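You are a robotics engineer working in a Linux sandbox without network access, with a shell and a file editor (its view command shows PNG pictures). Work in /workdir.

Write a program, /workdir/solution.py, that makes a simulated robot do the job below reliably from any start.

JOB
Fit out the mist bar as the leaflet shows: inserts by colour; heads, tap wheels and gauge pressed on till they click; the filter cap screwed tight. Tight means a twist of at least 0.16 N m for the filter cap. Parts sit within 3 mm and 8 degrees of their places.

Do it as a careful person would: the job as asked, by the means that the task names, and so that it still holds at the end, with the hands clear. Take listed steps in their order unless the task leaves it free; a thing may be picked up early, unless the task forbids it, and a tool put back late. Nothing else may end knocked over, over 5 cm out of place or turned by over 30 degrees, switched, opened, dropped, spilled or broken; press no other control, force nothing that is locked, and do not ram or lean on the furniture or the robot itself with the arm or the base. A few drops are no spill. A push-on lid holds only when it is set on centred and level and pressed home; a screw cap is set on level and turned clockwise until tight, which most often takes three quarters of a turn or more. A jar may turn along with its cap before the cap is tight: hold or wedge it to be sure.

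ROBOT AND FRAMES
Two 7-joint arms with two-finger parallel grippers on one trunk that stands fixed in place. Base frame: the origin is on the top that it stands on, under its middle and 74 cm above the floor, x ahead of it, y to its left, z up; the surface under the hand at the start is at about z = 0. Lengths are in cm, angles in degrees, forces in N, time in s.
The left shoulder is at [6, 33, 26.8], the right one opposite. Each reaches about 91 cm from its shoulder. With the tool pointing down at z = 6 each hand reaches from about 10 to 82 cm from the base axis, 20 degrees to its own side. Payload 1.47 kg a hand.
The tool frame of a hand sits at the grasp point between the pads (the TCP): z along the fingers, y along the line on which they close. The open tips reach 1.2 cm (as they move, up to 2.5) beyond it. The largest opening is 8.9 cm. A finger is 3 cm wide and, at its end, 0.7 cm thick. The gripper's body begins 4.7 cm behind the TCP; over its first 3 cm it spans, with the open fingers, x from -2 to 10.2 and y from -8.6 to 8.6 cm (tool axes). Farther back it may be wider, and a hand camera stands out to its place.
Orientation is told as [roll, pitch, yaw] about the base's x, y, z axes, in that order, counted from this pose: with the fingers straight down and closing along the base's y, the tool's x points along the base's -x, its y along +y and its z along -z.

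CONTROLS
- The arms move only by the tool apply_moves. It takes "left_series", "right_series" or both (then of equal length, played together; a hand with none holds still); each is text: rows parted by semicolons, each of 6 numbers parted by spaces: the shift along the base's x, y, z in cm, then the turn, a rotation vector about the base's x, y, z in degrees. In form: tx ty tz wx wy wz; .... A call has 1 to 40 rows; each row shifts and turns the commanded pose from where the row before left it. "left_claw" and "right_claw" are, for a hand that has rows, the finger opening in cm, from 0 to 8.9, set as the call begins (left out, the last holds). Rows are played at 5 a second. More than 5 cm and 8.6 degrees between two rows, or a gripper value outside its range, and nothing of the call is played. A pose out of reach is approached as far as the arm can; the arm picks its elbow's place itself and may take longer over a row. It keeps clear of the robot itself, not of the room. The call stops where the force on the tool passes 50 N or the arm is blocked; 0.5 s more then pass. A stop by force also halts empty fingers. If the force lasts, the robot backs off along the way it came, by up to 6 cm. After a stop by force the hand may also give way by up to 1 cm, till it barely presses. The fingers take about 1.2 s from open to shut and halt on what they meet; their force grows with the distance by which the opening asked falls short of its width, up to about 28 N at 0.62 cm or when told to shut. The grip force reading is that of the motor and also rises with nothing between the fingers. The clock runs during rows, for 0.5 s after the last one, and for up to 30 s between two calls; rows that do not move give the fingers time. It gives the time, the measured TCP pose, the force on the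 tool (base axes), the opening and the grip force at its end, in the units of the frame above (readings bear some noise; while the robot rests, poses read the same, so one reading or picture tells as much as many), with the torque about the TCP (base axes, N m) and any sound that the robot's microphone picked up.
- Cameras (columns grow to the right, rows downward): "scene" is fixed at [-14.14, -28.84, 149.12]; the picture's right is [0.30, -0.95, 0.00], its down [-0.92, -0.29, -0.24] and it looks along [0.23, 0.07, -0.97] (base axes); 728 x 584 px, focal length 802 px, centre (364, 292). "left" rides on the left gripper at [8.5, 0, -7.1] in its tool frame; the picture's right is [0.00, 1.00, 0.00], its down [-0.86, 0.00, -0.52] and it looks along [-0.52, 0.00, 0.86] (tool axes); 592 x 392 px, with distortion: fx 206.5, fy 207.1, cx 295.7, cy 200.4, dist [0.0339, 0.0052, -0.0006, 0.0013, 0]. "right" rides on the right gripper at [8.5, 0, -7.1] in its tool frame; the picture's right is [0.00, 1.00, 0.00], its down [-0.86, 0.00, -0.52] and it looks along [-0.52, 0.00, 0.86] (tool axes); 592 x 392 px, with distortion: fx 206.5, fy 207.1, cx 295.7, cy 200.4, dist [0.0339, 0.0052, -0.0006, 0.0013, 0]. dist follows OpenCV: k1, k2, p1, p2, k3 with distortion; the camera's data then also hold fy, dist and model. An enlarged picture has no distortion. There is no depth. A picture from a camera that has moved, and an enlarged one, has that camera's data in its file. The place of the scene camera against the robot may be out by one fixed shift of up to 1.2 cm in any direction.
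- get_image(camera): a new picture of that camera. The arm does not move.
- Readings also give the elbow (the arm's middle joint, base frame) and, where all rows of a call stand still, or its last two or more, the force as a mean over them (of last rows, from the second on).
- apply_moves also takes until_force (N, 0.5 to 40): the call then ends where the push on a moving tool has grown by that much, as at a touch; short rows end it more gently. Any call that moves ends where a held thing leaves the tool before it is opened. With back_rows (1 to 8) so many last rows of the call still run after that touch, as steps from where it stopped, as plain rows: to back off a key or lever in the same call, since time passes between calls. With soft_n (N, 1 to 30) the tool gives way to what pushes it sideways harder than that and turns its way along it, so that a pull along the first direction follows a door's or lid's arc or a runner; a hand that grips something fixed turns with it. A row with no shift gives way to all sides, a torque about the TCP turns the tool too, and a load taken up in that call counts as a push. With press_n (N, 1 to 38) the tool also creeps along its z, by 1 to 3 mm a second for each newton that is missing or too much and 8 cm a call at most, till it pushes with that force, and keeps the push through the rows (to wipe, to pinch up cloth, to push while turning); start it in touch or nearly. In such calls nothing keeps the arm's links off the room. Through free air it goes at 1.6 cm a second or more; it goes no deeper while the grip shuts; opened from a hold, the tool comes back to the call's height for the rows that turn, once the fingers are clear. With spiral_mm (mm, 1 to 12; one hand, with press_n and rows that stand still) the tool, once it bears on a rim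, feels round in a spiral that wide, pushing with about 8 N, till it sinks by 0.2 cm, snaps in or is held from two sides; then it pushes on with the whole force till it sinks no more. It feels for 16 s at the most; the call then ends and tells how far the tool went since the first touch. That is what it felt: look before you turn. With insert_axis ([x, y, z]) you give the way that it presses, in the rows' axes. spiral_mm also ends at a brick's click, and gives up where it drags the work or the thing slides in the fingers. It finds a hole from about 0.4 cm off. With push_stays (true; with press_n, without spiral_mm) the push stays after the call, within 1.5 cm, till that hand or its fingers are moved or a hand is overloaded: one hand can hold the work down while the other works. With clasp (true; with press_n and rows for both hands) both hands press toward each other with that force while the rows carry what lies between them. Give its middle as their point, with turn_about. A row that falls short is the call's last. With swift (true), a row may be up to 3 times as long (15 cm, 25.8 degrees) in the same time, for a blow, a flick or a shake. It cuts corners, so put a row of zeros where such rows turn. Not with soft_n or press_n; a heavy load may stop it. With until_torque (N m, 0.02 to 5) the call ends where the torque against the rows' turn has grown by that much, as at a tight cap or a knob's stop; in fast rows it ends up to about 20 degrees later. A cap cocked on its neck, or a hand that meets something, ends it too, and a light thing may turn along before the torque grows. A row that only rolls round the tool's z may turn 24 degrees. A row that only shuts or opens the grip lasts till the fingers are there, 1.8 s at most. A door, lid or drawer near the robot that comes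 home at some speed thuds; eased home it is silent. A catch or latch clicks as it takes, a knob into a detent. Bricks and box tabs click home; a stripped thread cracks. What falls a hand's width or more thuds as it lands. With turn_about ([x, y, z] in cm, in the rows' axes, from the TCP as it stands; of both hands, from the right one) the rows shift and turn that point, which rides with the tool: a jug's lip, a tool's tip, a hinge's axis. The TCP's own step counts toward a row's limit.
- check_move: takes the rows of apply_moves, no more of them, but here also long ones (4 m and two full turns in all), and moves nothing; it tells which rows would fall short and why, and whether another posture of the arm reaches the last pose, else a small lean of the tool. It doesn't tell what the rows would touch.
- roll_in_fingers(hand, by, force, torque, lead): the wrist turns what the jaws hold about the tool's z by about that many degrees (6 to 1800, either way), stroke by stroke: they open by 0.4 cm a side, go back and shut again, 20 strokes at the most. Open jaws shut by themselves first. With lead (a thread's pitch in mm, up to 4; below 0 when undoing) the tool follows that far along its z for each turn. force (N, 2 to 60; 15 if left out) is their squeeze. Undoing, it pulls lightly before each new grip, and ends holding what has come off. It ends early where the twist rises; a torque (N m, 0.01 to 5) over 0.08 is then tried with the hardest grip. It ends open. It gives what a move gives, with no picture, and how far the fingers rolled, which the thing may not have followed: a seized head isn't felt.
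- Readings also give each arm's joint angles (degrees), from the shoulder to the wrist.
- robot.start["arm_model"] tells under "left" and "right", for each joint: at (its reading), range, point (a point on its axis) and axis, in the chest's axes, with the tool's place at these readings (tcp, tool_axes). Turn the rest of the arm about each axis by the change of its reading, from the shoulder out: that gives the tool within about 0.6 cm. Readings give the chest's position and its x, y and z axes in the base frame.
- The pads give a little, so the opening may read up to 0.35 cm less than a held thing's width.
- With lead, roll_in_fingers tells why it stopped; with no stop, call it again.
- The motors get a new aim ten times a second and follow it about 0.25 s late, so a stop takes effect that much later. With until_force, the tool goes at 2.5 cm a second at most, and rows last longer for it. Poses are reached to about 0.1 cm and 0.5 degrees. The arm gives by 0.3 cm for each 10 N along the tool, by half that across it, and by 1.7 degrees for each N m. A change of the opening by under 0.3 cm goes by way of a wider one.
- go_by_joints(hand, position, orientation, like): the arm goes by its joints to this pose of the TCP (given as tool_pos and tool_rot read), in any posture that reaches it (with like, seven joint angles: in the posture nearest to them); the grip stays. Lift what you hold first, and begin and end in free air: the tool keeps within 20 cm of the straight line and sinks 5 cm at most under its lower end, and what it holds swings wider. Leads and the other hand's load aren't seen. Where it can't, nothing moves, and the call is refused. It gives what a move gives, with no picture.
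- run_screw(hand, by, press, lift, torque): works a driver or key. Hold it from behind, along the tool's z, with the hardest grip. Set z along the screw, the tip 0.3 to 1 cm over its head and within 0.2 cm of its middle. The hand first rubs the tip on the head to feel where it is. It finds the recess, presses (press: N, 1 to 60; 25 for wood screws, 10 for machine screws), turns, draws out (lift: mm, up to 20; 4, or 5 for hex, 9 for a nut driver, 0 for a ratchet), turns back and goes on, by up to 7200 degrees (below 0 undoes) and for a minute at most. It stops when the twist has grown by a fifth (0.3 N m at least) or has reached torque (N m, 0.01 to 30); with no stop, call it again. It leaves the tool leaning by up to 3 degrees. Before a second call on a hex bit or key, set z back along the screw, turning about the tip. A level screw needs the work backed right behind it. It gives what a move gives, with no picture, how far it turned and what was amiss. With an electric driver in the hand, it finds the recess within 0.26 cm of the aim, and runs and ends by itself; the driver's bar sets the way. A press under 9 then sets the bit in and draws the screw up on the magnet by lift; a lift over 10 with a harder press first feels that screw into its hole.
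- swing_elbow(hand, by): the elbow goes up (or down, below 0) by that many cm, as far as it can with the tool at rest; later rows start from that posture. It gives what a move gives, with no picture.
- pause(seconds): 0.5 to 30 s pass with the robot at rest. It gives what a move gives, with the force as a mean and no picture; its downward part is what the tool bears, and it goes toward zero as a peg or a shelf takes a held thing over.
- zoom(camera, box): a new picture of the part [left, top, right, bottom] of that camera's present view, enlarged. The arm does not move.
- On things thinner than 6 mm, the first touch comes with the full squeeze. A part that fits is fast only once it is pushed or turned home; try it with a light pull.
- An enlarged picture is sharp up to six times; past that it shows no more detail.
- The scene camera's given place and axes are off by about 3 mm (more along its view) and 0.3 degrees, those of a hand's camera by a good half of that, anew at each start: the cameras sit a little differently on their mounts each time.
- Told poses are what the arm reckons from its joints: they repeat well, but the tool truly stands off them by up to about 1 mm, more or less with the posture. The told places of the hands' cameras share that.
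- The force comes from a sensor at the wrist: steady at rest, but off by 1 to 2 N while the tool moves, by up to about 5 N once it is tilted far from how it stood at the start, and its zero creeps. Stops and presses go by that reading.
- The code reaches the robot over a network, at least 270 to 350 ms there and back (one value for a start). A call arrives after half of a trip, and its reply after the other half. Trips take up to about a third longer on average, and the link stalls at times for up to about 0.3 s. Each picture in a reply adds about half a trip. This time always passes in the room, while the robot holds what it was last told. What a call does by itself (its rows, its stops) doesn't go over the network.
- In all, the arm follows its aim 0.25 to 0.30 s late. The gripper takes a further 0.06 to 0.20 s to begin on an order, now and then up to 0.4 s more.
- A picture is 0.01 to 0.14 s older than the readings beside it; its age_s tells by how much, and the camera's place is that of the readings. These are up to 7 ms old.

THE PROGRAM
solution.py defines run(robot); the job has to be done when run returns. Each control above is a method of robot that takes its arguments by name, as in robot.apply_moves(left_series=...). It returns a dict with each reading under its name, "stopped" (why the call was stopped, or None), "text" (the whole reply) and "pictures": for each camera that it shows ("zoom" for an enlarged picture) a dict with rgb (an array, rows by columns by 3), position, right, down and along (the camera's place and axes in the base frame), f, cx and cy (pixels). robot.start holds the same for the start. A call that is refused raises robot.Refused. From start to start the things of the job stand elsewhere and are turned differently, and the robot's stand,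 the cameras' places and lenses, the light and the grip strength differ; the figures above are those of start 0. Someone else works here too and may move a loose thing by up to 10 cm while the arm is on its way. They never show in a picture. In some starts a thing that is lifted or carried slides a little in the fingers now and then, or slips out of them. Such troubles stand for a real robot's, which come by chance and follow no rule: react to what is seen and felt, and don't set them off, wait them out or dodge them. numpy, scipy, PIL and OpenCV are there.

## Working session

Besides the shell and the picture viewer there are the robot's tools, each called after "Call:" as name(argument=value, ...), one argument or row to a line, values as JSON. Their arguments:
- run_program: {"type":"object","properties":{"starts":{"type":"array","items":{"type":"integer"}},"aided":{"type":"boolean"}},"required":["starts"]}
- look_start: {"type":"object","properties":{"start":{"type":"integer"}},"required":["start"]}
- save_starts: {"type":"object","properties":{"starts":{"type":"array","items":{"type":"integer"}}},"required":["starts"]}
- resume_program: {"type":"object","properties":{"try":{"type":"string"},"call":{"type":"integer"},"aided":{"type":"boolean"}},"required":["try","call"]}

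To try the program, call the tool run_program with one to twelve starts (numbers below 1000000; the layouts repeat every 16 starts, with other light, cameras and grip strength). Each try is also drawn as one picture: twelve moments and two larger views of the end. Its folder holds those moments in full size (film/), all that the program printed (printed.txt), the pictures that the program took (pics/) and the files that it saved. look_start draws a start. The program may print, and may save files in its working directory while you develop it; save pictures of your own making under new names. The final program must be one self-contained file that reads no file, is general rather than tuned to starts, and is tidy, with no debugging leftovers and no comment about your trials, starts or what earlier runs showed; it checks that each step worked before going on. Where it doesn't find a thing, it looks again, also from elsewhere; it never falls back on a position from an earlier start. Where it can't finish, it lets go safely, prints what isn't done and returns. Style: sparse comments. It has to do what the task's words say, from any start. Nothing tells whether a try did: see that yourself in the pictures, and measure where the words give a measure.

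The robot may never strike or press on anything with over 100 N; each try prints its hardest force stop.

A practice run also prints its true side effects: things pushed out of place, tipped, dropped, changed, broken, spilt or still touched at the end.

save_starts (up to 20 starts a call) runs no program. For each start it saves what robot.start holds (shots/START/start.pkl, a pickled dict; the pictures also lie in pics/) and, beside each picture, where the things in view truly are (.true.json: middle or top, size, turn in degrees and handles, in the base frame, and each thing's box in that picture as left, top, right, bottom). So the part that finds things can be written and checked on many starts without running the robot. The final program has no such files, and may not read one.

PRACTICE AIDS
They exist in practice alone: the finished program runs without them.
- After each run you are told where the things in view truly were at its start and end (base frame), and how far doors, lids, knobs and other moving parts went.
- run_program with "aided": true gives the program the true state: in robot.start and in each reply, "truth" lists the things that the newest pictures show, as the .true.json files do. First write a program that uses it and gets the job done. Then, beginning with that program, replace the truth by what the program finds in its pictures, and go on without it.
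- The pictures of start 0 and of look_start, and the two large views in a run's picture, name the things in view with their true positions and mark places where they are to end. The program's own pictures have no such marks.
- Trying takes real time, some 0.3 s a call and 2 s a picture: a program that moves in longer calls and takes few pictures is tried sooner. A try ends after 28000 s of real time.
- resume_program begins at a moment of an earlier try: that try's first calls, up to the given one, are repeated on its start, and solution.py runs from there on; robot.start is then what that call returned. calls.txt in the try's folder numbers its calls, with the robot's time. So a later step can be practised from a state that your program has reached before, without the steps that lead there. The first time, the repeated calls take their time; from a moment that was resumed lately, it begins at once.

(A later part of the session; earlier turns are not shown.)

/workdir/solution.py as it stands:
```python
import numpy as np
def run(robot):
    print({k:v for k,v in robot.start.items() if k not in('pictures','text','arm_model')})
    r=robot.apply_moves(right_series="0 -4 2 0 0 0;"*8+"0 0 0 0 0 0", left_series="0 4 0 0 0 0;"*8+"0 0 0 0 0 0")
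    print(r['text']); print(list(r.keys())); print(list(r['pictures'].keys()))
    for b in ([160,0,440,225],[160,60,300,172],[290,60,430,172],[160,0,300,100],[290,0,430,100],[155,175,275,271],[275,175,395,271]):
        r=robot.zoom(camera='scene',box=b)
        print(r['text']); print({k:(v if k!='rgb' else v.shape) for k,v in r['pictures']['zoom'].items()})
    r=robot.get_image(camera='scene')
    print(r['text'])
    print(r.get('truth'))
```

View /tmp/m.png

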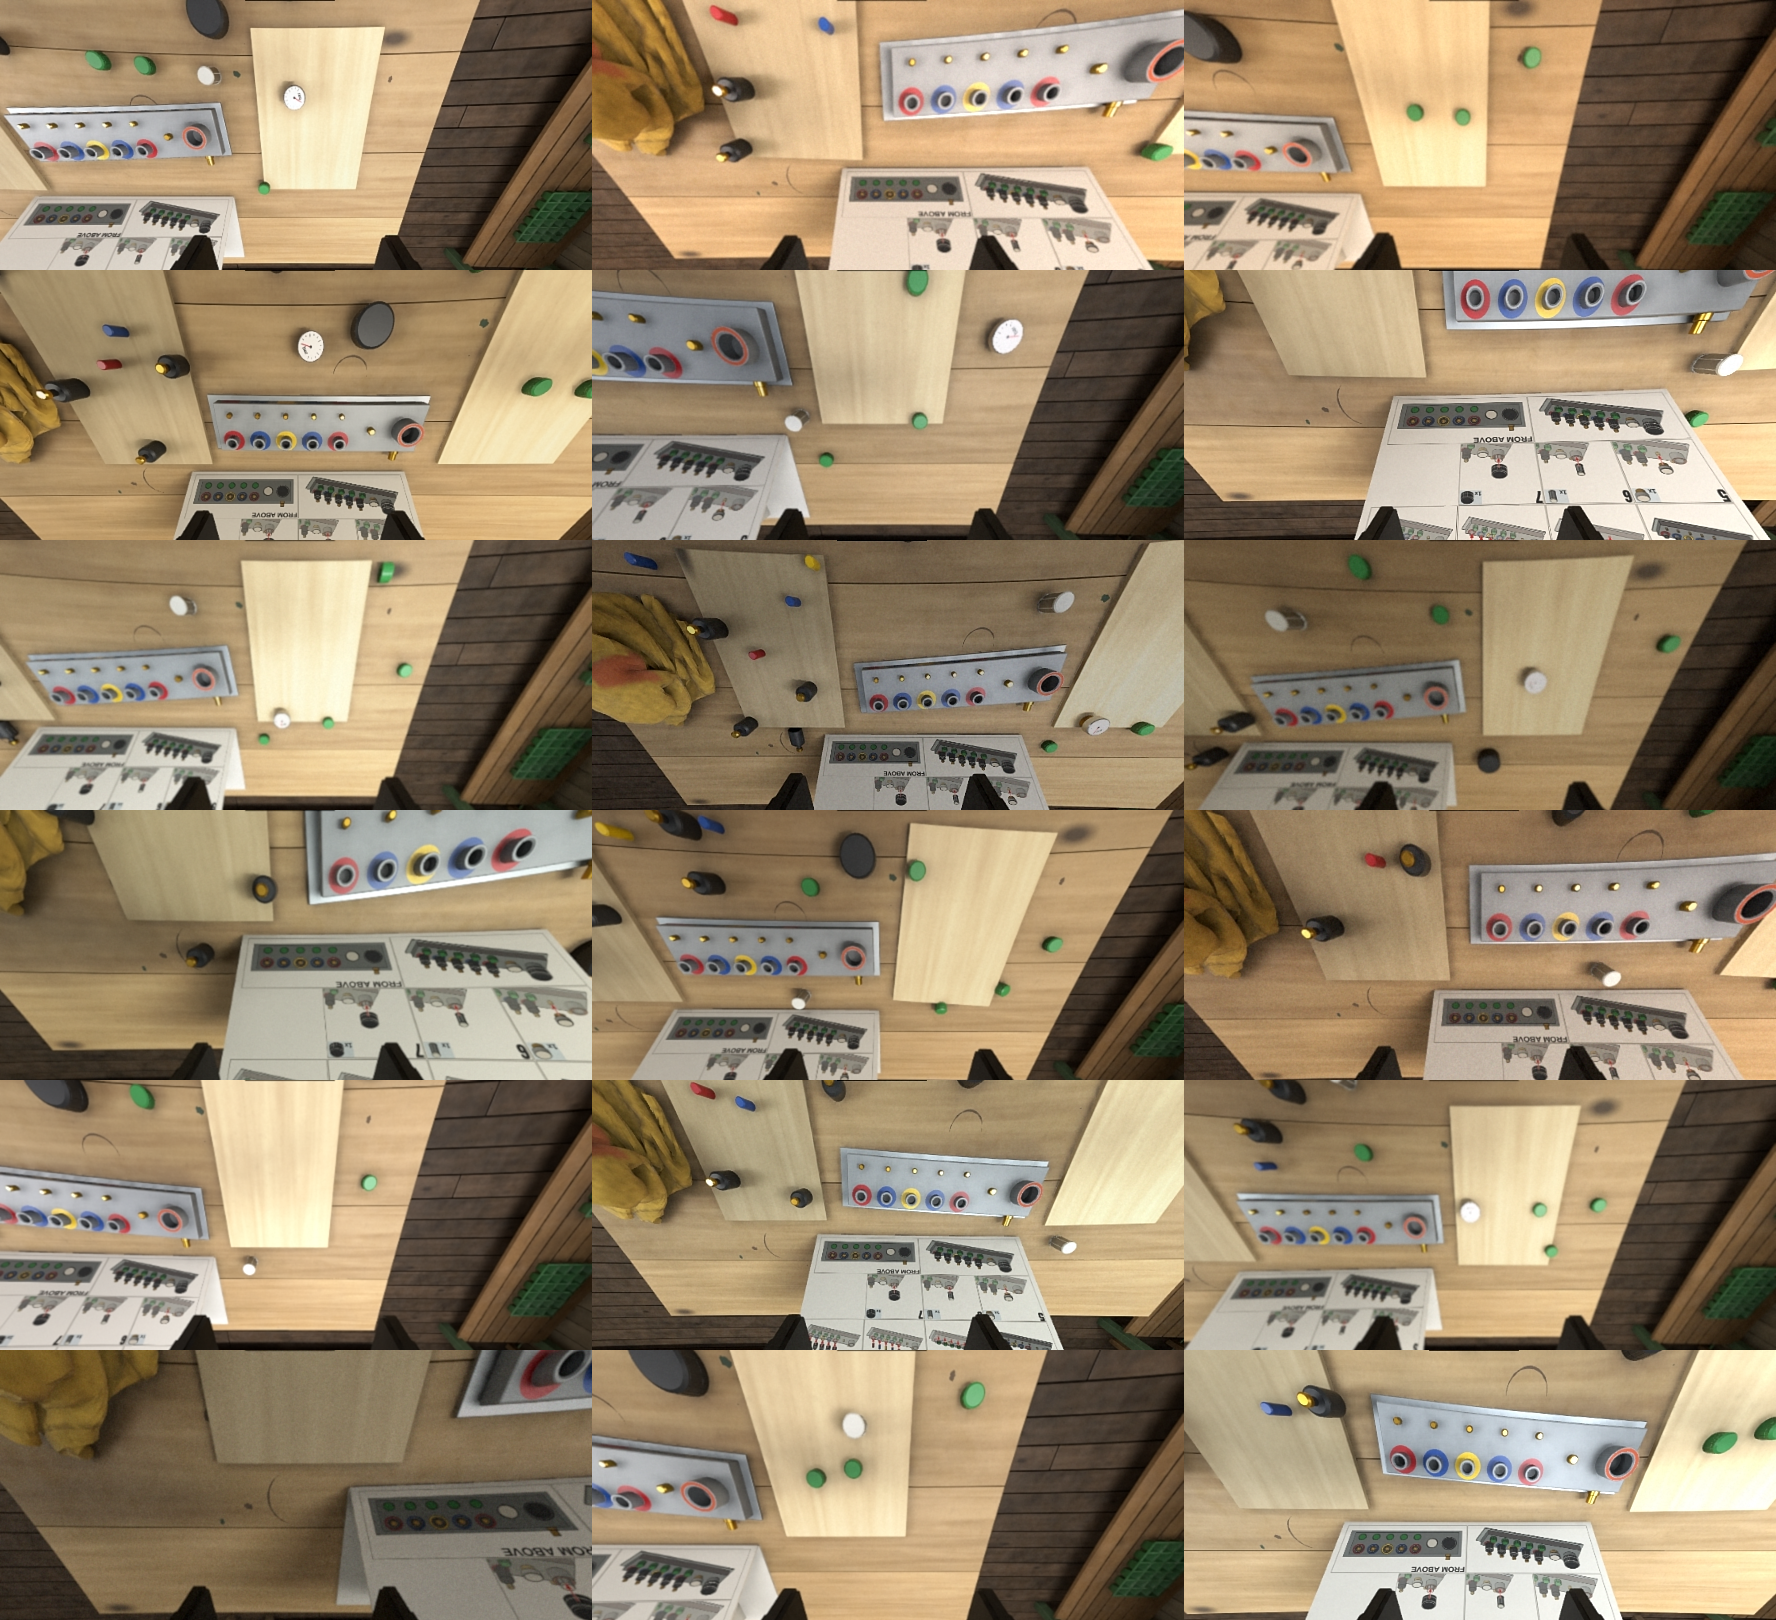

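```bash
mkdir -p /workdir/dev; cd /workdir/dev; cat > base.py <<'EOF'
import numpy as np, cv2, time, pickle
from scipy.spatial.transform import Rotation as Rot
R0=np.diag([-1.,1,-1])
def ori(yaw=0,tilt=0):
    return Rot.from_euler('z',yaw,degrees=True).as_matrix()@R0@Rot.from_euler('y',tilt,degrees=True).as_matrix()
class Bot:
    def __init__(s,robot):
        s.r=robot; s.st=robot.start; s.log=[]
    def call(s,name,**k):
        t=time.time()
        r=getattr(s.r,name)(**k)
        if 'clock' in r: s.st=r
        return r
    def pos(s,h): return np.array(s.st[h+'_tool_pos'],float)
    def rot(s,h): return Rot.from_euler('xyz',s.st[h+'_tool_rot'],degrees=True).as_matrix()@R0
    def rows(s,p0,Ra,p,R,step=4.5,ang=8,spin=0):
        w=Rot.from_matrix(R@Ra.T).as_rotvec(degrees=True)
        n=int(max(1,np.ceil(np.linalg.norm(p-p0)/step),np.ceil(np.linalg.norm(w)/ang)))
        return [np.r_[(p-p0)/n,w/n]]*n
    def txt(s,rows): return ';'.join(' '.join(f'{v:.4f}' for v in r) for r in rows)
    def go(s,h,p=None,R=None,claw=None,step=4.5,still=1,**k):
        p=s.pos(h) if p is None else np.array(p,float); R=s.rot(h) if R is None else R
        rows=s.rows(s.pos(h),s.rot(h),p,R,step)+[np.zeros(6)]*still
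        if claw is not None: k[h+'_claw']=claw
        while rows:
            r=s.call('apply_moves',**{h+'_series':s.txt(rows[:40])},**k); rows=rows[40:]
            if r['stopped']: break
        return r
    def check(s,h,wps):
        p,R=s.pos(h),s.rot(h); rows=[]
        for q,Q in wps:
            q=np.array(q,float); rows+=s.rows(p,R,q,Q,1000,1000); p,R=q,Q
        return s.r.check_move(**{h+'_series':s.txt(rows)})
    def say(s,h,tag=''):
        r=s.st
        ex=[l for l in r['text'].split('\n') if not l.startswith(('left','right','chest','clock'))]
        print(tag,r['clock'],r[h+'_tool_pos'],r[h+'_tool_rot'],'F',r[h+'_ft_force'],'M',r[h+'_moment'],'gap',r[h+'_finger_gap'],r[h+'_grasp_force'],'q',r[h+'_joint angles'],r['stopped'],ex)
    def pic(s,cam):
        return s.r.get_image(camera=cam)['pictures'][cam]
    def zoom_at(s,h,P,zoom=4):
        R=s.rot(h); c=s.pos(h)+R@np.array([8.5,0,-7.1])
        d=R.T@(np.array(P)-c); z=d@[-.52,0,.855]
        u=295.7+206.5*d[1]/z; v=200.4+207*(d@[-.855,0,-.52])/z
        w,hh=296/zoom,196/zoom
        u=np.clip(u,w,592-w); v=np.clip(v,hh,392-hh)
        return s.r.zoom(camera=h,box=[u-w,v-hh,u+w,v+hh])['pictures']['zoom']
EOF
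cat > e1.py <<'EOF'
def run(robot):
    b=Bot(robot); h='right'; t0=time.time()
    b.go(h,[40,-12,15],ori(0)); b.say(h)
    b.go(h,[40,-12,15],ori(0)); b.say(h)
    b.go(h,[40,-12,15],ori(0)); b.say(h)
    b.go(h,[40,-11,15],ori(0),still=0); b.say(h)
    b.call('pause',seconds=1); b.say(h)
    for g in (8.9,6,5,4,3,2,1,0):
        b.go(h,[41,-9,5],ori(0),claw=g,still=5); b.say(h,'above')
        b.go(h,[41,-9,1],ori(0),until_force=3,step=0.15); b.say(h,f'touch {g}')
        b.call('pause',seconds=.5); b.say(h,'pause')
        if g in (3,1): b.pic(h); b.zoom_at(h,b.pos(h),2)
    b.go(h,[41,-9,15]); b.say(h)
    print('t',time.time()-t0)
    for tgt in ([15,-35],[8,-22],[17,-32],[13,-25],[12.5,25.8],[18,31],[13,41]):
        for yaw in (0,90,-90,179):
            r=b.check(h,[([30,tgt[1],20],ori(yaw)),([*tgt,20],ori(yaw)),([*tgt,3],ori(yaw))])
            print(tgt,yaw,r['text'], [k for k in r.keys() if k not in('text','stopped','pictures','truth')])
    print('t',time.time()-t0)
EOF
cat base.py e1.py > ../solution.py
```

```text
(no output)
```

Call:
run_program(
  starts=[1],
)

```text
start 1: the program ran to its end; ended at 80 s after 62 calls; force stops 0; side effects: none; picture: runs/004_start1/film.png
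truly, at the start (base frame, cm): mist bar middle [38.9, 19.1, 2.8], turned -87.0 degrees; red flow insert middle [24.1, -9.5, 2.4], turned 88.0 degrees; blue flow insert middle [33.3, -5.3, 2.4], turned -91.0 degrees; yellow flow insert middle [23.7, 0.8, 0.6], turned -166.0 degrees; blue flow insert middle [18.3, -26.7, 1.5], turned -173.0 degrees; red flow insert middle [32.7, -16.8, 2.4], turned -129.0 degrees; filter screen middle [28.8, 36.5, 2.1], turned -132.0 degrees; mist head middle [48.1, -21.5, 3.6], turned -82.0 degrees; tap wheel middle [27.6, 26.1, 0.9], turned -19.0 degrees; mist head middle [39.9, -18.3, 3.6], turned 103.0 degrees; tap wheel middle [49.1, 43.4, 1.8], turned -8.0 degrees; mist head middle [19.1, 11.7, 2.7], turned 59.0 degrees; tap wheel middle [27.2, 19.3, 0.9], turned 18.0 degrees; mist head middle [11.6, -8.5, 2.7], turned -105.0 degrees; tap wheel middle [18.7, 49.3, 0.9], turned -20.0 degrees; mist head middle [25.8, 5.4, 2.7], turned 115.0 degrees
truly, at the end (base frame, cm): mist bar middle [38.9, 19.1, 2.8], turned -87.0 degrees; red flow insert middle [24.1, -9.5, 2.4], turned 88.0 degrees; blue flow insert middle [33.3, -5.3, 2.4], turned -91.0 degrees; yellow flow insert middle [23.7, 0.8, 0.6], turned -166.0 degrees; blue flow insert middle [18.3, -26.7, 1.5], turned -173.0 degrees; red flow insert middle [32.7, -16.8, 2.4], turned -129.0 degrees; filter screen middle [28.8, 36.5, 2.1], turned -132.0 degrees; mist head middle [48.1, -21.4, 3.6], turned -82.0 degrees; tap wheel middle [27.6, 26.1, 0.9], turned -19.0 degrees; mist head middle [39.9, -18.3, 3.6], turned 103.0 degrees; tap wheel middle [49.1, 43.4, 1.8], turned -8.0 degrees; mist head middle [19.1, 11.7, 2.7], turned 59.0 degrees; tap wheel middle [27.2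, 19.3, 0.9], turned 18.0 degrees; mist head middle [11.6, -8.5, 2.7], turned -105.0 degrees; tap wheel middle [18.7, 49.3, 0.9], turned -20.0 degrees; mist head middle [25.8, 5.4, 2.7], turned 115.0 degrees
ow 2, 3 (row 2: the arm would meet the other arm; short by 10.5 cm and 0.0 degrees; no clear posture reaches the last pose from here; it does with the tool turned by [21.0, 21.0, 0.0] degrees about the base axes) ['right hand would fall short']
[12.5, 25.8] 179 right hand would fall short: row 1, 2, 3 (row 1: joint 7 at its end (1 is at the shoulder); short by 16.7 cm and 82.0 degrees; no clear posture reaches the last pose from here; it does with the tool turned by [22.0, 21.0, 0.0] degrees about the base axes) ['right hand would fall short']
[18, 31] 0 right hand would fall short: row 2, 3 (row 2: the arm would meet the other arm; short by 9.7 cm and 0.0 degrees; no clear posture reaches the last pose from here) ['right hand would fall short']
[18, 31] 90 right hand would fall short: row 1, 2, 3 (row 1: joint 7 at its end (1 is at the shoulder); short by 1.3 cm and 3.0 degrees; no clear posture reaches the last pose from here; it does with the tool turned by [21.0, 21.0, 0.0] degrees about the base axes) ['right hand would fall short']
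[18, 31] -90 right hand would fall short: row 2, 3 (row 2: the arm would meet the other arm; short by 4.6 cm and 0.0 degrees; no clear posture reaches the last pose from here; it does with the tool turned by [21.0, 21.0, 0.0] degrees about the base axes) ['right hand would fall short']
[18, 31] 179 right hand would fall short: row 1, 2, 3 (row 1: joint 7 at its end (1 is at the shoulder); short by 19.2 cm and 83.0 degrees; no clear posture reaches the last pose from here; it does with the tool turned by [0.0, 15.0, 0.0] degrees about the base axes) ['right hand would fall short']
[13, 41] 0 right hand would fall short: row 1, 2, 3 (row 1: the arm is stretched; short by 9.0 cm and 0.0 degrees; no clear posture reaches the last pose from here) ['right hand would fall short']
[13, 41] 90 right hand would fall short: row 1, 2, 3 (row 1: joint 7 at its end (1 is at the shoulder); short by 9.2 cm and 16.0 degrees; no clear posture reaches the last pose from here) ['right hand would fall short']
[13, 41] -90 right hand would fall short: row 1, 2, 3 (row 1: the arm is stretched; short by 8.9 cm and 15.0 degrees; no clear posture reaches the last pose from here) ['right hand would fall short']
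[13, 41] 179 right hand would fall short: row 1, 2, 3 (row 1: joint 7 at its end (1 is at the shoulder); short by 24.3 cm and 85.0 degrees; no clear posture reaches the last pose from here) ['right hand would fall short']
t 187.1997094154358
```

```bash
cd /workdir; cat $(ls -d runs/* | tail -1)/printed.txt | cut -c1-420
```

```text
 2.0 [39.97, -12.01, 14.98] [0.1, 0.0, -0.1] F [0.0, 0.0, 0.2] M [0.0, 0.0, 0.0] gap 8.87 0.0 q [27.1, -7.3, 4.6, 138.7, 0.8, 48.5, -148.9] None []
 3.3 [39.98, -12.01, 14.99] [0.0, 0.0, 0.0] F [0.0, 0.1, 0.3] M [-0.02, 0.0, 0.0] gap 8.87 0.1 q [27.1, -7.2, 4.6, 138.7, 0.8, 48.6, -148.9] None []
 4.5 [40.08, -12.03, 15.07] [0.0, 0.0, 0.0] F [0.2, 0.1, 0.1] M [-0.01, 0.04, 0.0] gap 8.87 0.0 q [27.0, -7.2, 4.5, 138.4, 0.7, 48.7, -148.9] None []
 5.7 [39.91, -10.96, 15.01] [0.0, 0.0, 0.0] F [0.1, -0.1, 0.1] M [0.02, 0.01, -0.01] gap 8.87 0.1 q [27.7, -6.3, 5.3, 137.6, 0.7, 48.6, -147.5] None []
 7.5 [39.91, -10.98, 14.99] [0.0, 0.0, 0.0] F [0.3, -0.2, 0.0] M [0.03, 0.03, -0.01] gap 8.87 0.0 q [27.6, -6.3, 5.3, 137.7, 0.8, 48.6, -147.6] None []
above 10.0 [41.06, -9.03, 5.02] [0.0, 0.0, 0.0] F [0.2, -0.2, 0.3] M [0.03, 0.03, 0.0] gap 8.87 0.0 q [28.1, 10.0, 6.2, 138.3, -2.1, 31.7, -144.1] None []
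touch 8.9 15.1 [41.07, -9.01, 2.13] [0.0, 0.0, 0.0] F [0.2, 0.3, 0.3] M [-0.03, 0.02, -0.01] gap 8.87 0.5 q [28.1, 14.7, 5.9, 138.4, -3.3, 27.0, -143.2] stopped in row 21 (right hand): the force on the tool changed by as much as was asked; the commanded pose now lies on the row's line, as far along as the tool got ["stopped in row 21 (right hand): the force on the tool changed by as much as was asked; the commanded p
pause 16.5 [41.07, -9.01, 2.13] [0.0, 0.0, 0.0] F [0.3, 0.1, 0.2] M [-0.01, 0.03, -0.01] gap 8.87 0.1 q [28.1, 14.7, 5.9, 138.4, -3.3, 27.0, -143.2] None []
above 18.6 [40.97, -8.97, 4.96] [0.0, 0.0, 0.0] F [0.2, 0.3, 0.3] M [-0.05, 0.04, 0.0] gap 5.98 0.0 q [27.6, 10.1, 6.8, 138.3, -2.3, 31.7, -143.8] None []
touch 6 22.5 [40.99, -8.91, 3.02] [0.0, 0.0, 0.0] F [0.1, -0.1, 0.3] M [0.0, 0.02, 0.0] gap 5.98 0.0 q [27.6, 13.2, 6.7, 138.5, -3.2, 28.4, -143.1] stopped in row 15 (right hand): the force on the tool changed by as much as was asked; the commanded pose now lies on the row's line, as far along as the tool got ["stopped in row 15 (right hand): the force on the tool changed by as much as was asked; the commanded pose n
pause 23.9 [40.99, -8.91, 3.02] [0.0, 0.0, 0.0] F [0.0, 0.1, 0.3] M [-0.02, 0.0, -0.01] gap 5.98 0.1 q [27.6, 13.2, 6.6, 138.5, -3.2, 28.4, -143.1] None []
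above 25.9 [40.95, -9.06, 4.98] [0.0, 0.0, 0.0] F [0.1, -0.1, 0.1] M [0.01, 0.02, 0.0] gap 5.0 0.0 q [27.1, 10.0, 7.2, 138.5, -2.4, 31.7, -143.8] None []
touch 5 29.6 [40.98, -9.04, 3.19] [0.0, 0.0, 0.0] F [-0.1, -0.2, 0.8] M [0.01, 0.0, 0.01] gap 5.0 0.0 q [27.1, 12.9, 7.0, 138.6, -3.2, 28.7, -143.2] stopped in row 14 (right hand): the force on the tool changed by as much as was asked; the commanded pose now lies on the row's line, as far along as the tool got ["stopped in row 14 (right hand): the force on the tool changed by as much as was asked; the commanded pose 
pause 30.9 [40.98, -9.04, 3.19] [0.0, 0.0, 0.0] F [0.1, -0.1, 0.5] M [0.01, 0.02, 0.0] gap 5.0 0.1 q [27.1, 12.9, 7.0, 138.6, -3.2, 28.7, -143.2] None []
above 33.0 [40.98, -9.03, 4.95] [0.0, 0.0, 0.0] F [0.0, 0.0, 0.0] M [0.0, -0.01, 0.0] gap 4.01 0.1 q [26.8, 10.1, 7.5, 138.4, -2.5, 31.6, -143.7] None []
touch 4 36.6 [41.02, -8.99, 3.31] [0.0, 0.0, 0.0] F [0.3, 0.0, 0.5] M [0.0, 0.04, -0.01] gap 4.01 0.0 q [26.8, 12.7, 7.4, 138.5, -3.3, 28.9, -143.1] stopped in row 14 (right hand): the force on the tool changed by as much as was asked; the commanded pose now lies on the row's line, as far along as the tool got ["stopped in row 14 (right hand): the force on the tool changed by as much as was asked; the commanded pose 
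pause 37.9 [41.01, -8.99, 3.31] [0.0, 0.0, 0.0] F [0.1, 0.1, 0.3] M [-0.01, 0.01, -0.01] gap 4.01 0.0 q [26.8, 12.7, 7.4, 138.5, -3.3, 28.9, -143.1] None []
above 40.1 [40.95, -9.01, 4.99] [0.0, 0.0, 0.0] F [0.2, -0.1, 0.0] M [0.02, 0.03, 0.0] gap 2.99 0.1 q [26.4, 10.0, 7.8, 138.4, -2.6, 31.7, -143.7] None []
touch 3 43.4 [40.97, -9.03, 3.39] [0.0, 0.0, 0.0] F [-0.1, 0.0, 0.4] M [0.0, -0.01, 0.0] gap 2.99 0.0 q [26.4, 12.6, 7.7, 138.6, -3.4, 29.0, -143.1] stopped in row 13 (right hand): the force on the tool changed by as much as was asked; the commanded pose now lies on the row's line, as far along as the tool got ["stopped in row 13 (right hand): the force on the tool changed by as much as was asked; the commanded pose 
pause 44.8 [40.97, -9.03, 3.39] [0.0, 0.0, 0.0] F [-0.2, 0.1, 0.3] M [-0.03, -0.02, 0.0] gap 2.99 0.0 q [26.4, 12.6, 7.7, 138.6, -3.4, 29.0, -143.1] None []
above 48.0 [41.01, -9.01, 5.04] [0.0, 0.0, 0.0] F [0.1, 0.1, 0.0] M [-0.01, 0.02, -0.01] gap 2.01 0.1 q [26.1, 10.0, 8.1, 138.3, -2.7, 31.7, -143.6] None []
touch 2 51.4 [41.02, -9.02, 3.43] [0.0, 0.0, 0.0] F [0.2, -0.2, 0.8] M [0.01, 0.06, 0.0] gap 2.01 0.0 q [26.1, 12.6, 8.0, 138.5, -3.5, 29.1, -143.0] stopped in row 13 (right hand): the force on the tool changed by as much as was asked; the commanded pose now lies on the row's line, as far along as the tool got ["stopped in row 13 (right hand): the force on the tool changed by as much as was asked; the commanded pose 
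pause 52.8 [41.02, -9.01, 3.43] [0.0, 0.0, 0.0] F [-0.1, 0.0, 0.4] M [-0.01, 0.01, 0.0] gap 2.01 0.0 q [26.1, 12.6, 8.0, 138.5, -3.5, 29.1, -143.0] None []
above 54.9 [41.04, -8.98, 4.99] [0.0, 0.0, 0.0] F [0.3, 0.3, 0.2] M [-0.04, 0.06, -0.01] gap 0.99 0.2 q [25.8, 10.1, 8.4, 138.2, -2.8, 31.8, -143.5] None []
touch 1 58.4 [40.99, -9.0, 3.42] [0.0, 0.0, 0.0] F [0.1, -0.1, 0.5] M [-0.02, 0.03, -0.01] gap 0.99 0.0 q [25.9, 12.6, 8.3, 138.5, -3.7, 29.1, -142.8] stopped in row 13 (right hand): the force on the tool changed by as much as was asked; the commanded pose now lies on the row's line, as far along as the tool got ["stopped in row 13 (right hand): the force on the tool changed by as much as was asked; the commanded pos
pause 59.7 [40.99, -9.0, 3.42] [0.0, 0.0, 0.0] F [0.0, 0.0, 0.1] M [0.0, 0.01, -0.01] gap 0.99 0.1 q [25.9, 12.6, 8.3, 138.5, -3.7, 29.1, -142.8] None []
above 62.8 [41.02, -8.98, 4.96] [0.0, 0.0, 0.0] F [0.0, 0.0, 0.1] M [0.01, 0.01, 0.0] gap 0.0 20.6 q [25.5, 10.2, 8.7, 138.2, -2.9, 31.7, -143.4] None []
touch 0 66.3 [41.04, -8.97, 3.34] [0.0, 0.0, 0.0] F [-0.4, 0.0, 1.3] M [-0.03, 0.02, -0.01] gap 0.0 19.6 q [25.6, 12.8, 8.5, 138.4, -3.9, 29.0, -142.7] stopped in row 13 (right hand): the force on the tool changed by as much as was asked; the commanded pose now lies on the row's line, as far along as the tool got ["stopped in row 13 (right hand): the force on the tool changed by as much as was asked; the commanded po
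pause 67.7 [41.02, -8.99, 3.34] [0.0, 0.0, 0.0] F [-0.1, -0.2, 0.0] M [0.02, -0.02, 0.0] gap 0.0 19.2 q [25.6, 12.8, 8.5, 138.4, -3.9, 29.0, -142.7] None []
 69.4 [40.95, -8.98, 15.04] [0.0, 0.0, 0.0] F [-0.2, 0.0, 0.2] M [0.01, -0.02, -0.01] gap 0.0 19.8 q [24.2, -2.8, 10.2, 133.7, 0.7, 49.0, -146.0] None []
t 151.2617838382721
[15, -35] 0 right hand would fall short: row 2, 3 (row 2: the arm would meet the robot's body; short by 9.2 cm and 0.0 degrees; no clear posture reaches the last pose from here) ['right hand would fall short']
[15, -35] 90 right hand would fall short: row 1, 2, 3 (row 1: joint 2, 7 at its end (1 is at the shoulder); short by 5.1 cm and 16.0 degrees; no clear posture reaches the last pose from here) ['right hand would fall short']
[15, -35] -90 right hand would fall short: row 2, 3 (row 2: the arm would meet the robot's body; short by 3.0 cm and 0.0 degrees; no clear posture reaches the last pose from here) ['right hand would fall short']
[15, -35] 179 right hand would fall short: row 1, 2, 3 (row 1: joint 2, 7 at its end (1 is at the shoulder); short by 15.4 cm and 96.0 degrees; no clear posture reaches the last pose from here) ['right hand would fall short']
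[8, -22] 0 right hand would fall short: row 2, 3 (row 2: the arm would meet the robot's body; short by 3.0 cm and 0.0 degrees; no clear posture reaches the last pose from here; it does with the tool turned by [-15.0, 0.0, 0.0] degrees about the base axes) ['right hand would fall short']
[8, -22] 90 right hand would fall short: row 2, 3 (row 2: the arm would meet the robot's body; short by 7.0 cm and 0.0 degrees; no clear posture reaches the last pose from here) ['right hand would fall short']
[8, -22] -90 right hand would fall short: row 2, 3 (row 2: the arm would meet the robot's body; short by 2.2 cm and 0.0 degrees; no clear posture reaches the last pose from here; it does with the tool turned by [-11.0, -11.0, 0.0] degrees about the base axes) ['right hand would fall short']
[8, -22] 179 right hand would fall short: row 1, 2, 3 (row 1: joint 2, 7 at its end (1 is at the shoulder); short by 8.7 cm and 88.0 degrees; no clear posture reaches the last pose from here; it does with the tool turned by [-15.0, 0.0, 0.0] degrees about the base axes) ['right hand would fall short']
[17, -32] 0 right hand would fall short: row 2, 3 (row 2: the arm would meet the robot's body; short by 7.2 cm and 0.0 degrees; no clear posture reaches the last pose from here) ['right hand would fall short']
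[17, -32] 90 right hand would fall short: row 1, 2, 3 (row 1: joint 2, 7 at its end (1 is at the shoulder); short by 3.5 cm and 12.0 degrees; no clear posture reaches the last pose from here; it does with the tool turned by [0.0, 30.0, 0.0] degrees about the base axes) ['right hand would fall short']
[17, -32] -90 right hand would fall short: row 2, 3 (row 2: the arm would meet the robot's body; short by 1.1 cm and 0.0 degrees; no clear posture reaches the last pose from here; it does with the tool turned by [0.0, 30.0, 0.0] degrees about the base axes) ['right hand would fall short']
[17, -32] 179 right hand would fall short: row 1, 2, 3 (row 1: joint 2, 7 at its end (1 is at the shoulder); short by 13.6 cm and 94.0 degrees; no clear posture reaches the last pose from here; it does with the tool turned by [-21.0, 22.0, 0.0] degrees about the base axes) ['right hand would fall short']
[13, -25] 0 right hand would fall short: row 2, 3 (row 2: the arm would meet the robot's body; short by 3.2 cm and 0.0 degrees; no clear posture reaches the last pose from here; it does with the tool turned by [-30.0, 0.0, 0.0] degrees about the base axes) ['right hand would fall short']
[13, -25] 90 right hand would fall short: row 2, 3 (row 2: the arm would meet the robot's body; short by 2.9 cm and 0.0 degrees; no clear posture reaches the last pose from here; it does with the tool turned by [-21.0, 21.0, 0.0] degrees about the base axes) ['right hand would fall short']
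[13, -25] -90 right hand would fall short: row 2, 3 (row 2: the arm would meet the robot's body; short by 2.8 cm and 0.0 degrees; no clear posture reaches the last pose from here; it does with the tool turned by [-15.0, 0.0, 0.0] degrees about the base axes) ['right hand would fall short']
[13, -25] 179 right hand would fall short: row 1, 2, 3 (row 1: joint 2, 7 at its end (1 is at the shoulder); short by 10.1 cm and 90.0 degrees; no clear posture reaches the last pose from here; it does with the tool turned by [-30.0, 0.0, 0.0] degrees about the base axes) ['right hand would fall short']
[12.5, 25.8] 0 right hand would fall short: row 2, 3 (row 2: the arm would meet the other arm; short by 16.0 cm and 0.0 degrees; no clear posture reaches the last pose from here; it does with the tool turned by [21.0, 21.0, 0.0] degrees about the base axes) ['right hand would fall short']
[12.5, 25.8] 90 right hand would fall short: row 2, 3 (row 2: the arm would meet the other arm; short by 10.4 cm and 0.0 degrees; no clear posture reaches the last pose from here; it does with the tool turned by [21.0, 21.0, 0.0] degrees about the base axes) ['right hand would fall short']
[12.5, 25.8] -90 right hand would fall short: row 2, 3 (row 2: the arm would meet the other arm; short by 10.5 cm and 0.0 degrees; no clear posture reaches the last pose from here; it does with the tool turned by [21.0, 21.0, 0.0] degrees about the base axes) ['right hand would fall short']
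[12.5, 25.8] 179 right hand would fall short: row 1, 2, 3 (row 1: joint 7 at its end (1 is at the shoulder); short by 16.7 cm and 82.0 degrees; no clear posture reaches the last pose from here; it does with the tool turned by [22.0, 21.0, 0.0] degrees about the base axes) ['right hand would fall short']
[18, 31] 0 right hand would fall short: row 2, 3 (row 2: the arm would meet the other arm; short by 9.7 cm and 0.0 degrees; no clear posture reaches the last pose from here) ['right hand would fall short']
[18, 31] 90 right hand would fall short: row 1, 2, 3 (row 1: joint 7 at its end (1 is at the shoulder); short by 1.3 cm and 3.0 degrees; no clear posture reaches the last pose from here; it does with the tool turned by [21.0, 21.0, 0.0] degrees about the base axes) ['right hand would fall short']
[18, 31] -90 right hand would fall short: row 2, 3 (row 2: the arm would meet the other arm; short by 4.6 cm and 0.0 degrees; no clear posture reaches the last pose from here; it does with the tool turned by [21.0, 21.0, 0.0] degrees about the base axes) ['right hand would fall short']
[18, 31] 179 right hand would fall short: row 1, 2, 3 (row 1: joint 7 at its end (1 is at the shoulder); short by 19.2 cm and 83.0 degrees; no clear posture reaches the last pose from here; it does with the tool turned by [0.0, 15.0, 0.0] degrees about the base axes) ['right hand would fall short']
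[13, 41] 0 right hand would fall short: row 1, 2, 3 (row 1: the arm is stretched; short by 9.0 cm and 0.0 degrees; no clear posture reaches the last pose from here) ['right hand would fall short']
[13, 41] 90 right hand would fall short: row 1, 2, 3 (row 1: joint 7 at its end (1 is at the shoulder); short by 9.2 cm and 16.0 degrees; no clear posture reaches the last pose from here) ['right hand would fall short']
[13, 41] -90 right hand would fall short: row 1, 2, 3 (row 1: the arm is stretched; short by 8.9 cm and 15.0 degrees; no clear posture reaches the last pose from here) ['right hand would fall short']
[13, 41] 179 right hand would fall short: row 1, 2, 3 (row 1: joint 7 at its end (1 is at the shoulder); short by 24.3 cm and 85.0 degrees; no clear posture reaches the last pose from here) ['right hand would fall short']
t 187.1997094154358
```

```bash
cd /workdir/dev; cat > e2.py <<'EOF'
def run(robot):
    b=Bot(robot); h='right'; t0=time.time()
    b.go(h,[36,-15,25],ori(60)); b.say(h)
    az=20; u=np.array([np.cos(np.radians(az)),np.sin(np.radians(az)),0]); B=np.array([6,-33,0.])
    for rel,tilt in ((180,0),(180,-15),(180,-30),(135,0),(135,-30),(90,0),(90,30),(90,-30),(45,0),(45,30),(45,50),(20,30),(20,45),(20,60),(270,0),(225,-30),(315,50),(340,45),(340,60)):
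        out=''
        for r in (19,16,14,12,10,8.5):
            P=B+u*r+[0,0,3]; R=ori(az+rel,tilt)
            wps=[(B+u*32+[0,0,20],ori(az+(rel+40)/2,0)),(B+u*32+[0,0,20],ori(az+rel,0)),(B+u*28+[0,0,10],R),(P+[0,0,4],R),(P,R)]
            res=b.check(h,wps); t=res['text']
            ok='fall short' not in t
            if not ok: out+=f' r={r}: '+t[28:170]; break
        print(rel,tilt,out if out else 'all ok '+t)
    print('t',time.time()-t0)
EOF
cat > e3.py <<'EOF'
def run(robot):
    b=Bot(robot); t0=time.time()
    b.go('left',[30,12,25],ori(0)); b.say('left')
    b.go('right',[30,-20,25],ori(-90,0)); b.say('right')
    b.go('right',[30,-20,24],ori(-90,58.7)); b.say('right')
    for y,g in ((0,8.9),(90,8.9),(90,5.5),(90,3.5),(90,1.5),(0,1.5)):
        b.go('left',[30,12,25],ori(y),claw=g,still=4); b.say('left')
        b.zoom_at('right',[30,12,33],2.2)
    print('t',time.time()-t0)
EOF
(cat base.py; sed 's/def run/def run2/' e2.py; sed 's/def run/def run3/' e3.py; echo "
def run(robot):
    (run2 if robot.start['left_tool_pos'][1]>45 else run3)(robot)") > ../solution.py
```

```text
(no output)
```

Call:
run_program(
  starts=[1,10],
)

```text
start 1: the program ran to its end; ended at 16 s after 37 calls; force stops 0; side effects: none; picture: runs/005_start1/film.png
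truly, at the start (base frame, cm): mist bar middle [38.9, 19.1, 2.8], turned -87.0 degrees; red flow insert middle [24.1, -9.5, 2.4], turned 88.0 degrees; blue flow insert middle [33.3, -5.3, 2.4], turned -91.0 degrees; yellow flow insert middle [23.7, 0.8, 0.6], turned -166.0 degrees; blue flow insert middle [18.3, -26.7, 1.5], turned -173.0 degrees; red flow insert middle [32.7, -16.8, 2.4], turned -129.0 degrees; filter screen middle [28.8, 36.5, 2.1], turned -132.0 degrees; mist head middle [48.1, -21.5, 3.6], turned -82.0 degrees; tap wheel middle [27.6, 26.1, 0.9], turned -19.0 degrees; mist head middle [39.9, -18.3, 3.6], turned 103.0 degrees; tap wheel middle [49.1, 43.4, 1.8], turned -8.0 degrees; mist head middle [19.1, 11.7, 2.7], turned 59.0 degrees; tap wheel middle [27.2, 19.3, 0.9], turned 18.0 degrees; mist head middle [11.6, -8.5, 2.7], turned -105.0 degrees; tap wheel middle [18.7, 49.3, 0.9], turned -20.0 degrees; mist head middle [25.8, 5.4, 2.7], turned 115.0 degrees
truly, at the end (base frame, cm): mist bar middle [38.9, 19.1, 2.8], turned -87.0 degrees; red flow insert middle [24.1, -9.5, 2.4], turned 88.0 degrees; blue flow insert middle [33.3, -5.3, 2.4], turned -91.0 degrees; yellow flow insert middle [23.7, 0.8, 0.6], turned -166.0 degrees; blue flow insert middle [18.3, -26.7, 1.5], turned -173.0 degrees; red flow insert middle [32.7, -16.8, 2.4], turned -129.0 degrees; filter screen middle [28.8, 36.5, 2.1], turned -132.0 degrees; mist head middle [48.1, -21.5, 3.6], turned -82.0 degrees; tap wheel middle [27.6, 26.1, 0.9], turned -19.0 degrees; mist head middle [39.9, -18.3, 3.6], turned 103.0 degrees; tap wheel middle [49.1, 43.4, 1.8], turned -8.0 degrees; mist head middle [19.1, 11.7, 2.7], turned 59.0 degrees; tap wheel middle [27.2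, 19.3, 0.9], turned 18.0 degrees; mist head middle [11.6, -8.5, 2.7], turned -105.0 degrees; tap wheel middle [18.7, 49.3, 0.9], turned -20.0 degrees; mist head middle [25.8, 5.4, 2.7], turned 115.0 degrees
, 3, 4, 5 (row 1: joint 2, 7 at its end (1 is at the shoulder); short by 3.1 cm and 17.0 degrees; another posture of the arm reaches 
135 -30  r=19:  row 1, 2, 3, 4, 5 (row 1: joint 2, 7 at its end (1 is at the shoulder); short by 3.1 cm and 17.0 degrees; another posture of the arm reaches 
90 0  r=19:  row 2, 3, 4, 5 (row 2: joint 2, 7 at its end (1 is at the shoulder); short by 0.1 cm and 25.0 degrees; another posture of the arm reaches the
90 30  r=19:  row 2, 3, 4, 5 (row 2: joint 2, 7 at its end (1 is at the shoulder); short by 0.1 cm and 25.0 degrees; another posture of the arm reaches the
90 -30  r=19:  row 2, 3, 4, 5 (row 2: joint 2, 7 at its end (1 is at the shoulder); short by 0.1 cm and 25.0 degrees; another posture of the arm reaches the
45 0  r=19:  row 5 (row 5: joint 2, 7 at its end (1 is at the shoulder); short by 0.8 cm and 0.0 degrees; another posture of the arm reaches the last pose
45 30  r=12:  row 4, 5 (row 4: the arm would meet the robot's body; short by 0.8 cm and 0.0 degrees; no clear posture reaches the last pose from here; it d
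45 50  r=12:  row 4, 5 (row 4: the arm would meet the robot's body; short by 0.8 cm and 0.0 degrees; no clear posture reaches the last pose from here; it d
20 30  r=12:  row 5 (row 5: the arm would meet the robot's body; short by 3.3 cm and 0.0 degrees; no clear posture reaches the last pose from here; it does
20 45  r=10:  row 5 (row 5: the arm would meet the robot's body; short by 3.6 cm and 0.0 degrees; no clear posture reaches the last pose from here; it does
20 60  r=10:  row 5 (row 5: the arm would meet the robot's body; short by 3.3 cm and 0.0 degrees; no clear posture reaches the last pose from here; it does
270 0  r=19:  row 1, 2 (row 1: joint 2, 7 at its end (1 is at the shoulder); short by 6.0 cm and 79.0 degrees; another posture of the arm reaches the last 
225 -30  r=19:  row 1, 2, 3, 4, 5 (row 1: joint 2, 7 at its end (1 is at the shoulder); short by 5.4 cm and 57.0 degrees; another posture of the arm reaches 
315 50  r=19:  row 1, 2 (row 1: joint 2, 7 at its end (1 is at the shoulder); short by 6.4 cm and 101.0 degrees; another posture of the arm reaches the last
340 45  r=19:  row 1, 2 (row 1: joint 2, 7 at its end (1 is at the shoulder); short by 6.5 cm and 113.0 degrees; another posture of the arm reaches the last
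340 60  r=19:  row 1, 2 (row 1: joint 2, 7 at its end (1 is at the shoulder); short by 6.5 cm and 113.0 degrees; another posture of the arm reaches the last
t 32.10635852813721

start 10: the program ran to its end; ended at 27 s after 15 calls; force stops 0; side effects: none; picture: runs/005_start10/film.png
truly, at the start (base frame, cm): mist bar middle [36.4, -3.9, 2.8], turned -89.0 degrees; red flow insert middle [24.8, -40.6, 2.4], turned -118.0 degrees; blue flow insert middle [26.9, -27.6, 2.4], turned -147.0 degrees; yellow flow insert middle [26.3, -21.4, 1.5], turned 161.0 degrees; blue flow insert middle [23.8, -49.5, 1.5], turned -172.0 degrees; red flow insert middle [26.5, -36.5, 2.4], turned -113.0 degrees; filter screen middle [5.2, 19.0, 2.1], turned -175.0 degrees; mist head middle [19.9, -5.6, 2.7], turned -70.0 degrees; tap wheel middle [26.9, 10.8, 0.9], turned -8.0 degrees; mist head middle [48.7, -45.9, 2.7], turned 155.0 degrees; tap wheel middle [19.0, 4.3, 0.9], turned 161.0 degrees; mist head middle [52.6, -34.6, 2.7], turned 92.0 degrees; tap wheel middle [38.3, 36.4, 1.8], turned -2.0 degrees; mist head middle [21.2, -31.6, 3.6], turned 65.0 degrees; tap wheel middle [46.8, 23.5, 0.9], turned 9.0 degrees; mist head middle [17.2, -19.2, 2.7], turned -66.0 degrees
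truly, at the end (base frame, cm): mist bar middle [36.4, -3.9, 2.8], turned -89.0 degrees; red flow insert middle [24.8, -40.6, 2.4], turned -118.0 degrees; blue flow insert middle [26.9, -27.6, 2.4], turned -147.0 degrees; yellow flow insert middle [26.3, -21.4, 1.5], turned 161.0 degrees; blue flow insert middle [23.8, -49.5, 1.5], turned -172.0 degrees; red flow insert middle [26.5, -36.5, 2.4], turned -113.0 degrees; filter screen middle [5.2, 19.0, 2.1], turned -175.0 degrees; mist head middle [19.9, -5.6, 2.7], turned -70.0 degrees; tap wheel middle [26.9, 10.8, 0.9], turned -8.0 degrees; mist head middle [48.7, -45.9, 2.7], turned 155.0 degrees; tap wheel middle [19.0, 4.3, 0.9], turned 161.0 degrees; mist head middle [52.6, -34.6, 2.7], turned 92.0 degrees; tap wheel middle [38.3, 36.4, 1.8], turned -2.0 degrees; mist head middle [21.2, -31.6, 3.6], turned 65.0 degrees; tap wheel middle [46.8, 23.5, 0.9], turned 9.0 degrees; mist head middle [17.2, -19.2, 2.7], turned -66.0 degrees
 1.9 [29.93, 11.97, 25.01] [0.1, 0.0, 0.0] F [0.2, 0.0, 0.0] M [0.0, 0.03, 0.0] gap 8.88 0.0 q [79.6, -36.8, -31.4, 140.9, -19.1, 72.6, -120.6] None []
 5.4 [29.96, -19.96, 24.97] [0.2, 0.1, -90.0] F [-0.1, 0.0, -0.1] M [-0.01, -0.02, 0.0] gap 8.88 0.1 q [37.2, -41.7, -6.9, 148.4, -4.8, 73.0, -56.6] None []
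 8.0 [30.12, -19.99, 24.01] [-0.2, 58.5, -89.9] F [-0.1, 0.5, 0.1] M [-0.06, -0.02, -0.02] gap 8.88 0.0 q [40.3, -63.1, -53.1, 166.1, 15.1, 56.9, -91.8] None []
 9.9 [29.98, 12.0, 25.03] [0.0, 0.0, 0.0] F [0.1, 0.3, 0.3] M [-0.05, 0.01, 0.0] gap 8.88 0.0 q [79.5, -36.8, -31.4, 140.9, -19.1, 72.6, -120.7] None []
 14.5 [30.02, 11.95, 24.95] [0.1, -0.1, 90.0] F [0.0, 0.2, 0.0] M [-0.03, 0.0, 0.0] gap 8.88 0.0 q [58.9, -31.7, -14.9, 141.4, -8.2, 69.8, -41.0] None []
 16.9 [30.01, 12.0, 25.08] [-0.3, 0.2, 90.0] F [0.2, 0.3, -0.1] M [-0.05, 0.03, 0.0] gap 5.48 0.1 q [58.7, -32.2, -14.7, 141.7, -8.4, 69.6, -40.9] None []
 19.3 [30.01, 12.0, 24.95] [0.2, -0.1, 90.0] F [0.4, 0.4, -0.1] M [-0.05, 0.06, 0.0] gap 3.48 0.0 q [58.8, -31.7, -14.9, 141.4, -8.2, 69.8, -41.0] None []
 21.7 [30.01, 12.0, 24.95] [0.2, -0.1, 90.0] F [0.4, 0.2, -0.1] M [-0.03, 0.06, 0.0] gap 1.48 0.0 q [58.8, -31.7, -14.9, 141.4, -8.2, 69.8, -41.0] None []
 26.3 [29.97, 12.07, 24.99] [-0.2, 0.0, 0.0] F [0.1, -0.1, -0.2] M [0.02, 0.02, 0.01] gap 1.48 0.0 q [79.3, -37.1, -31.4, 141.2, -19.1, 72.5, -120.7] None []
t 37.76130223274231
```

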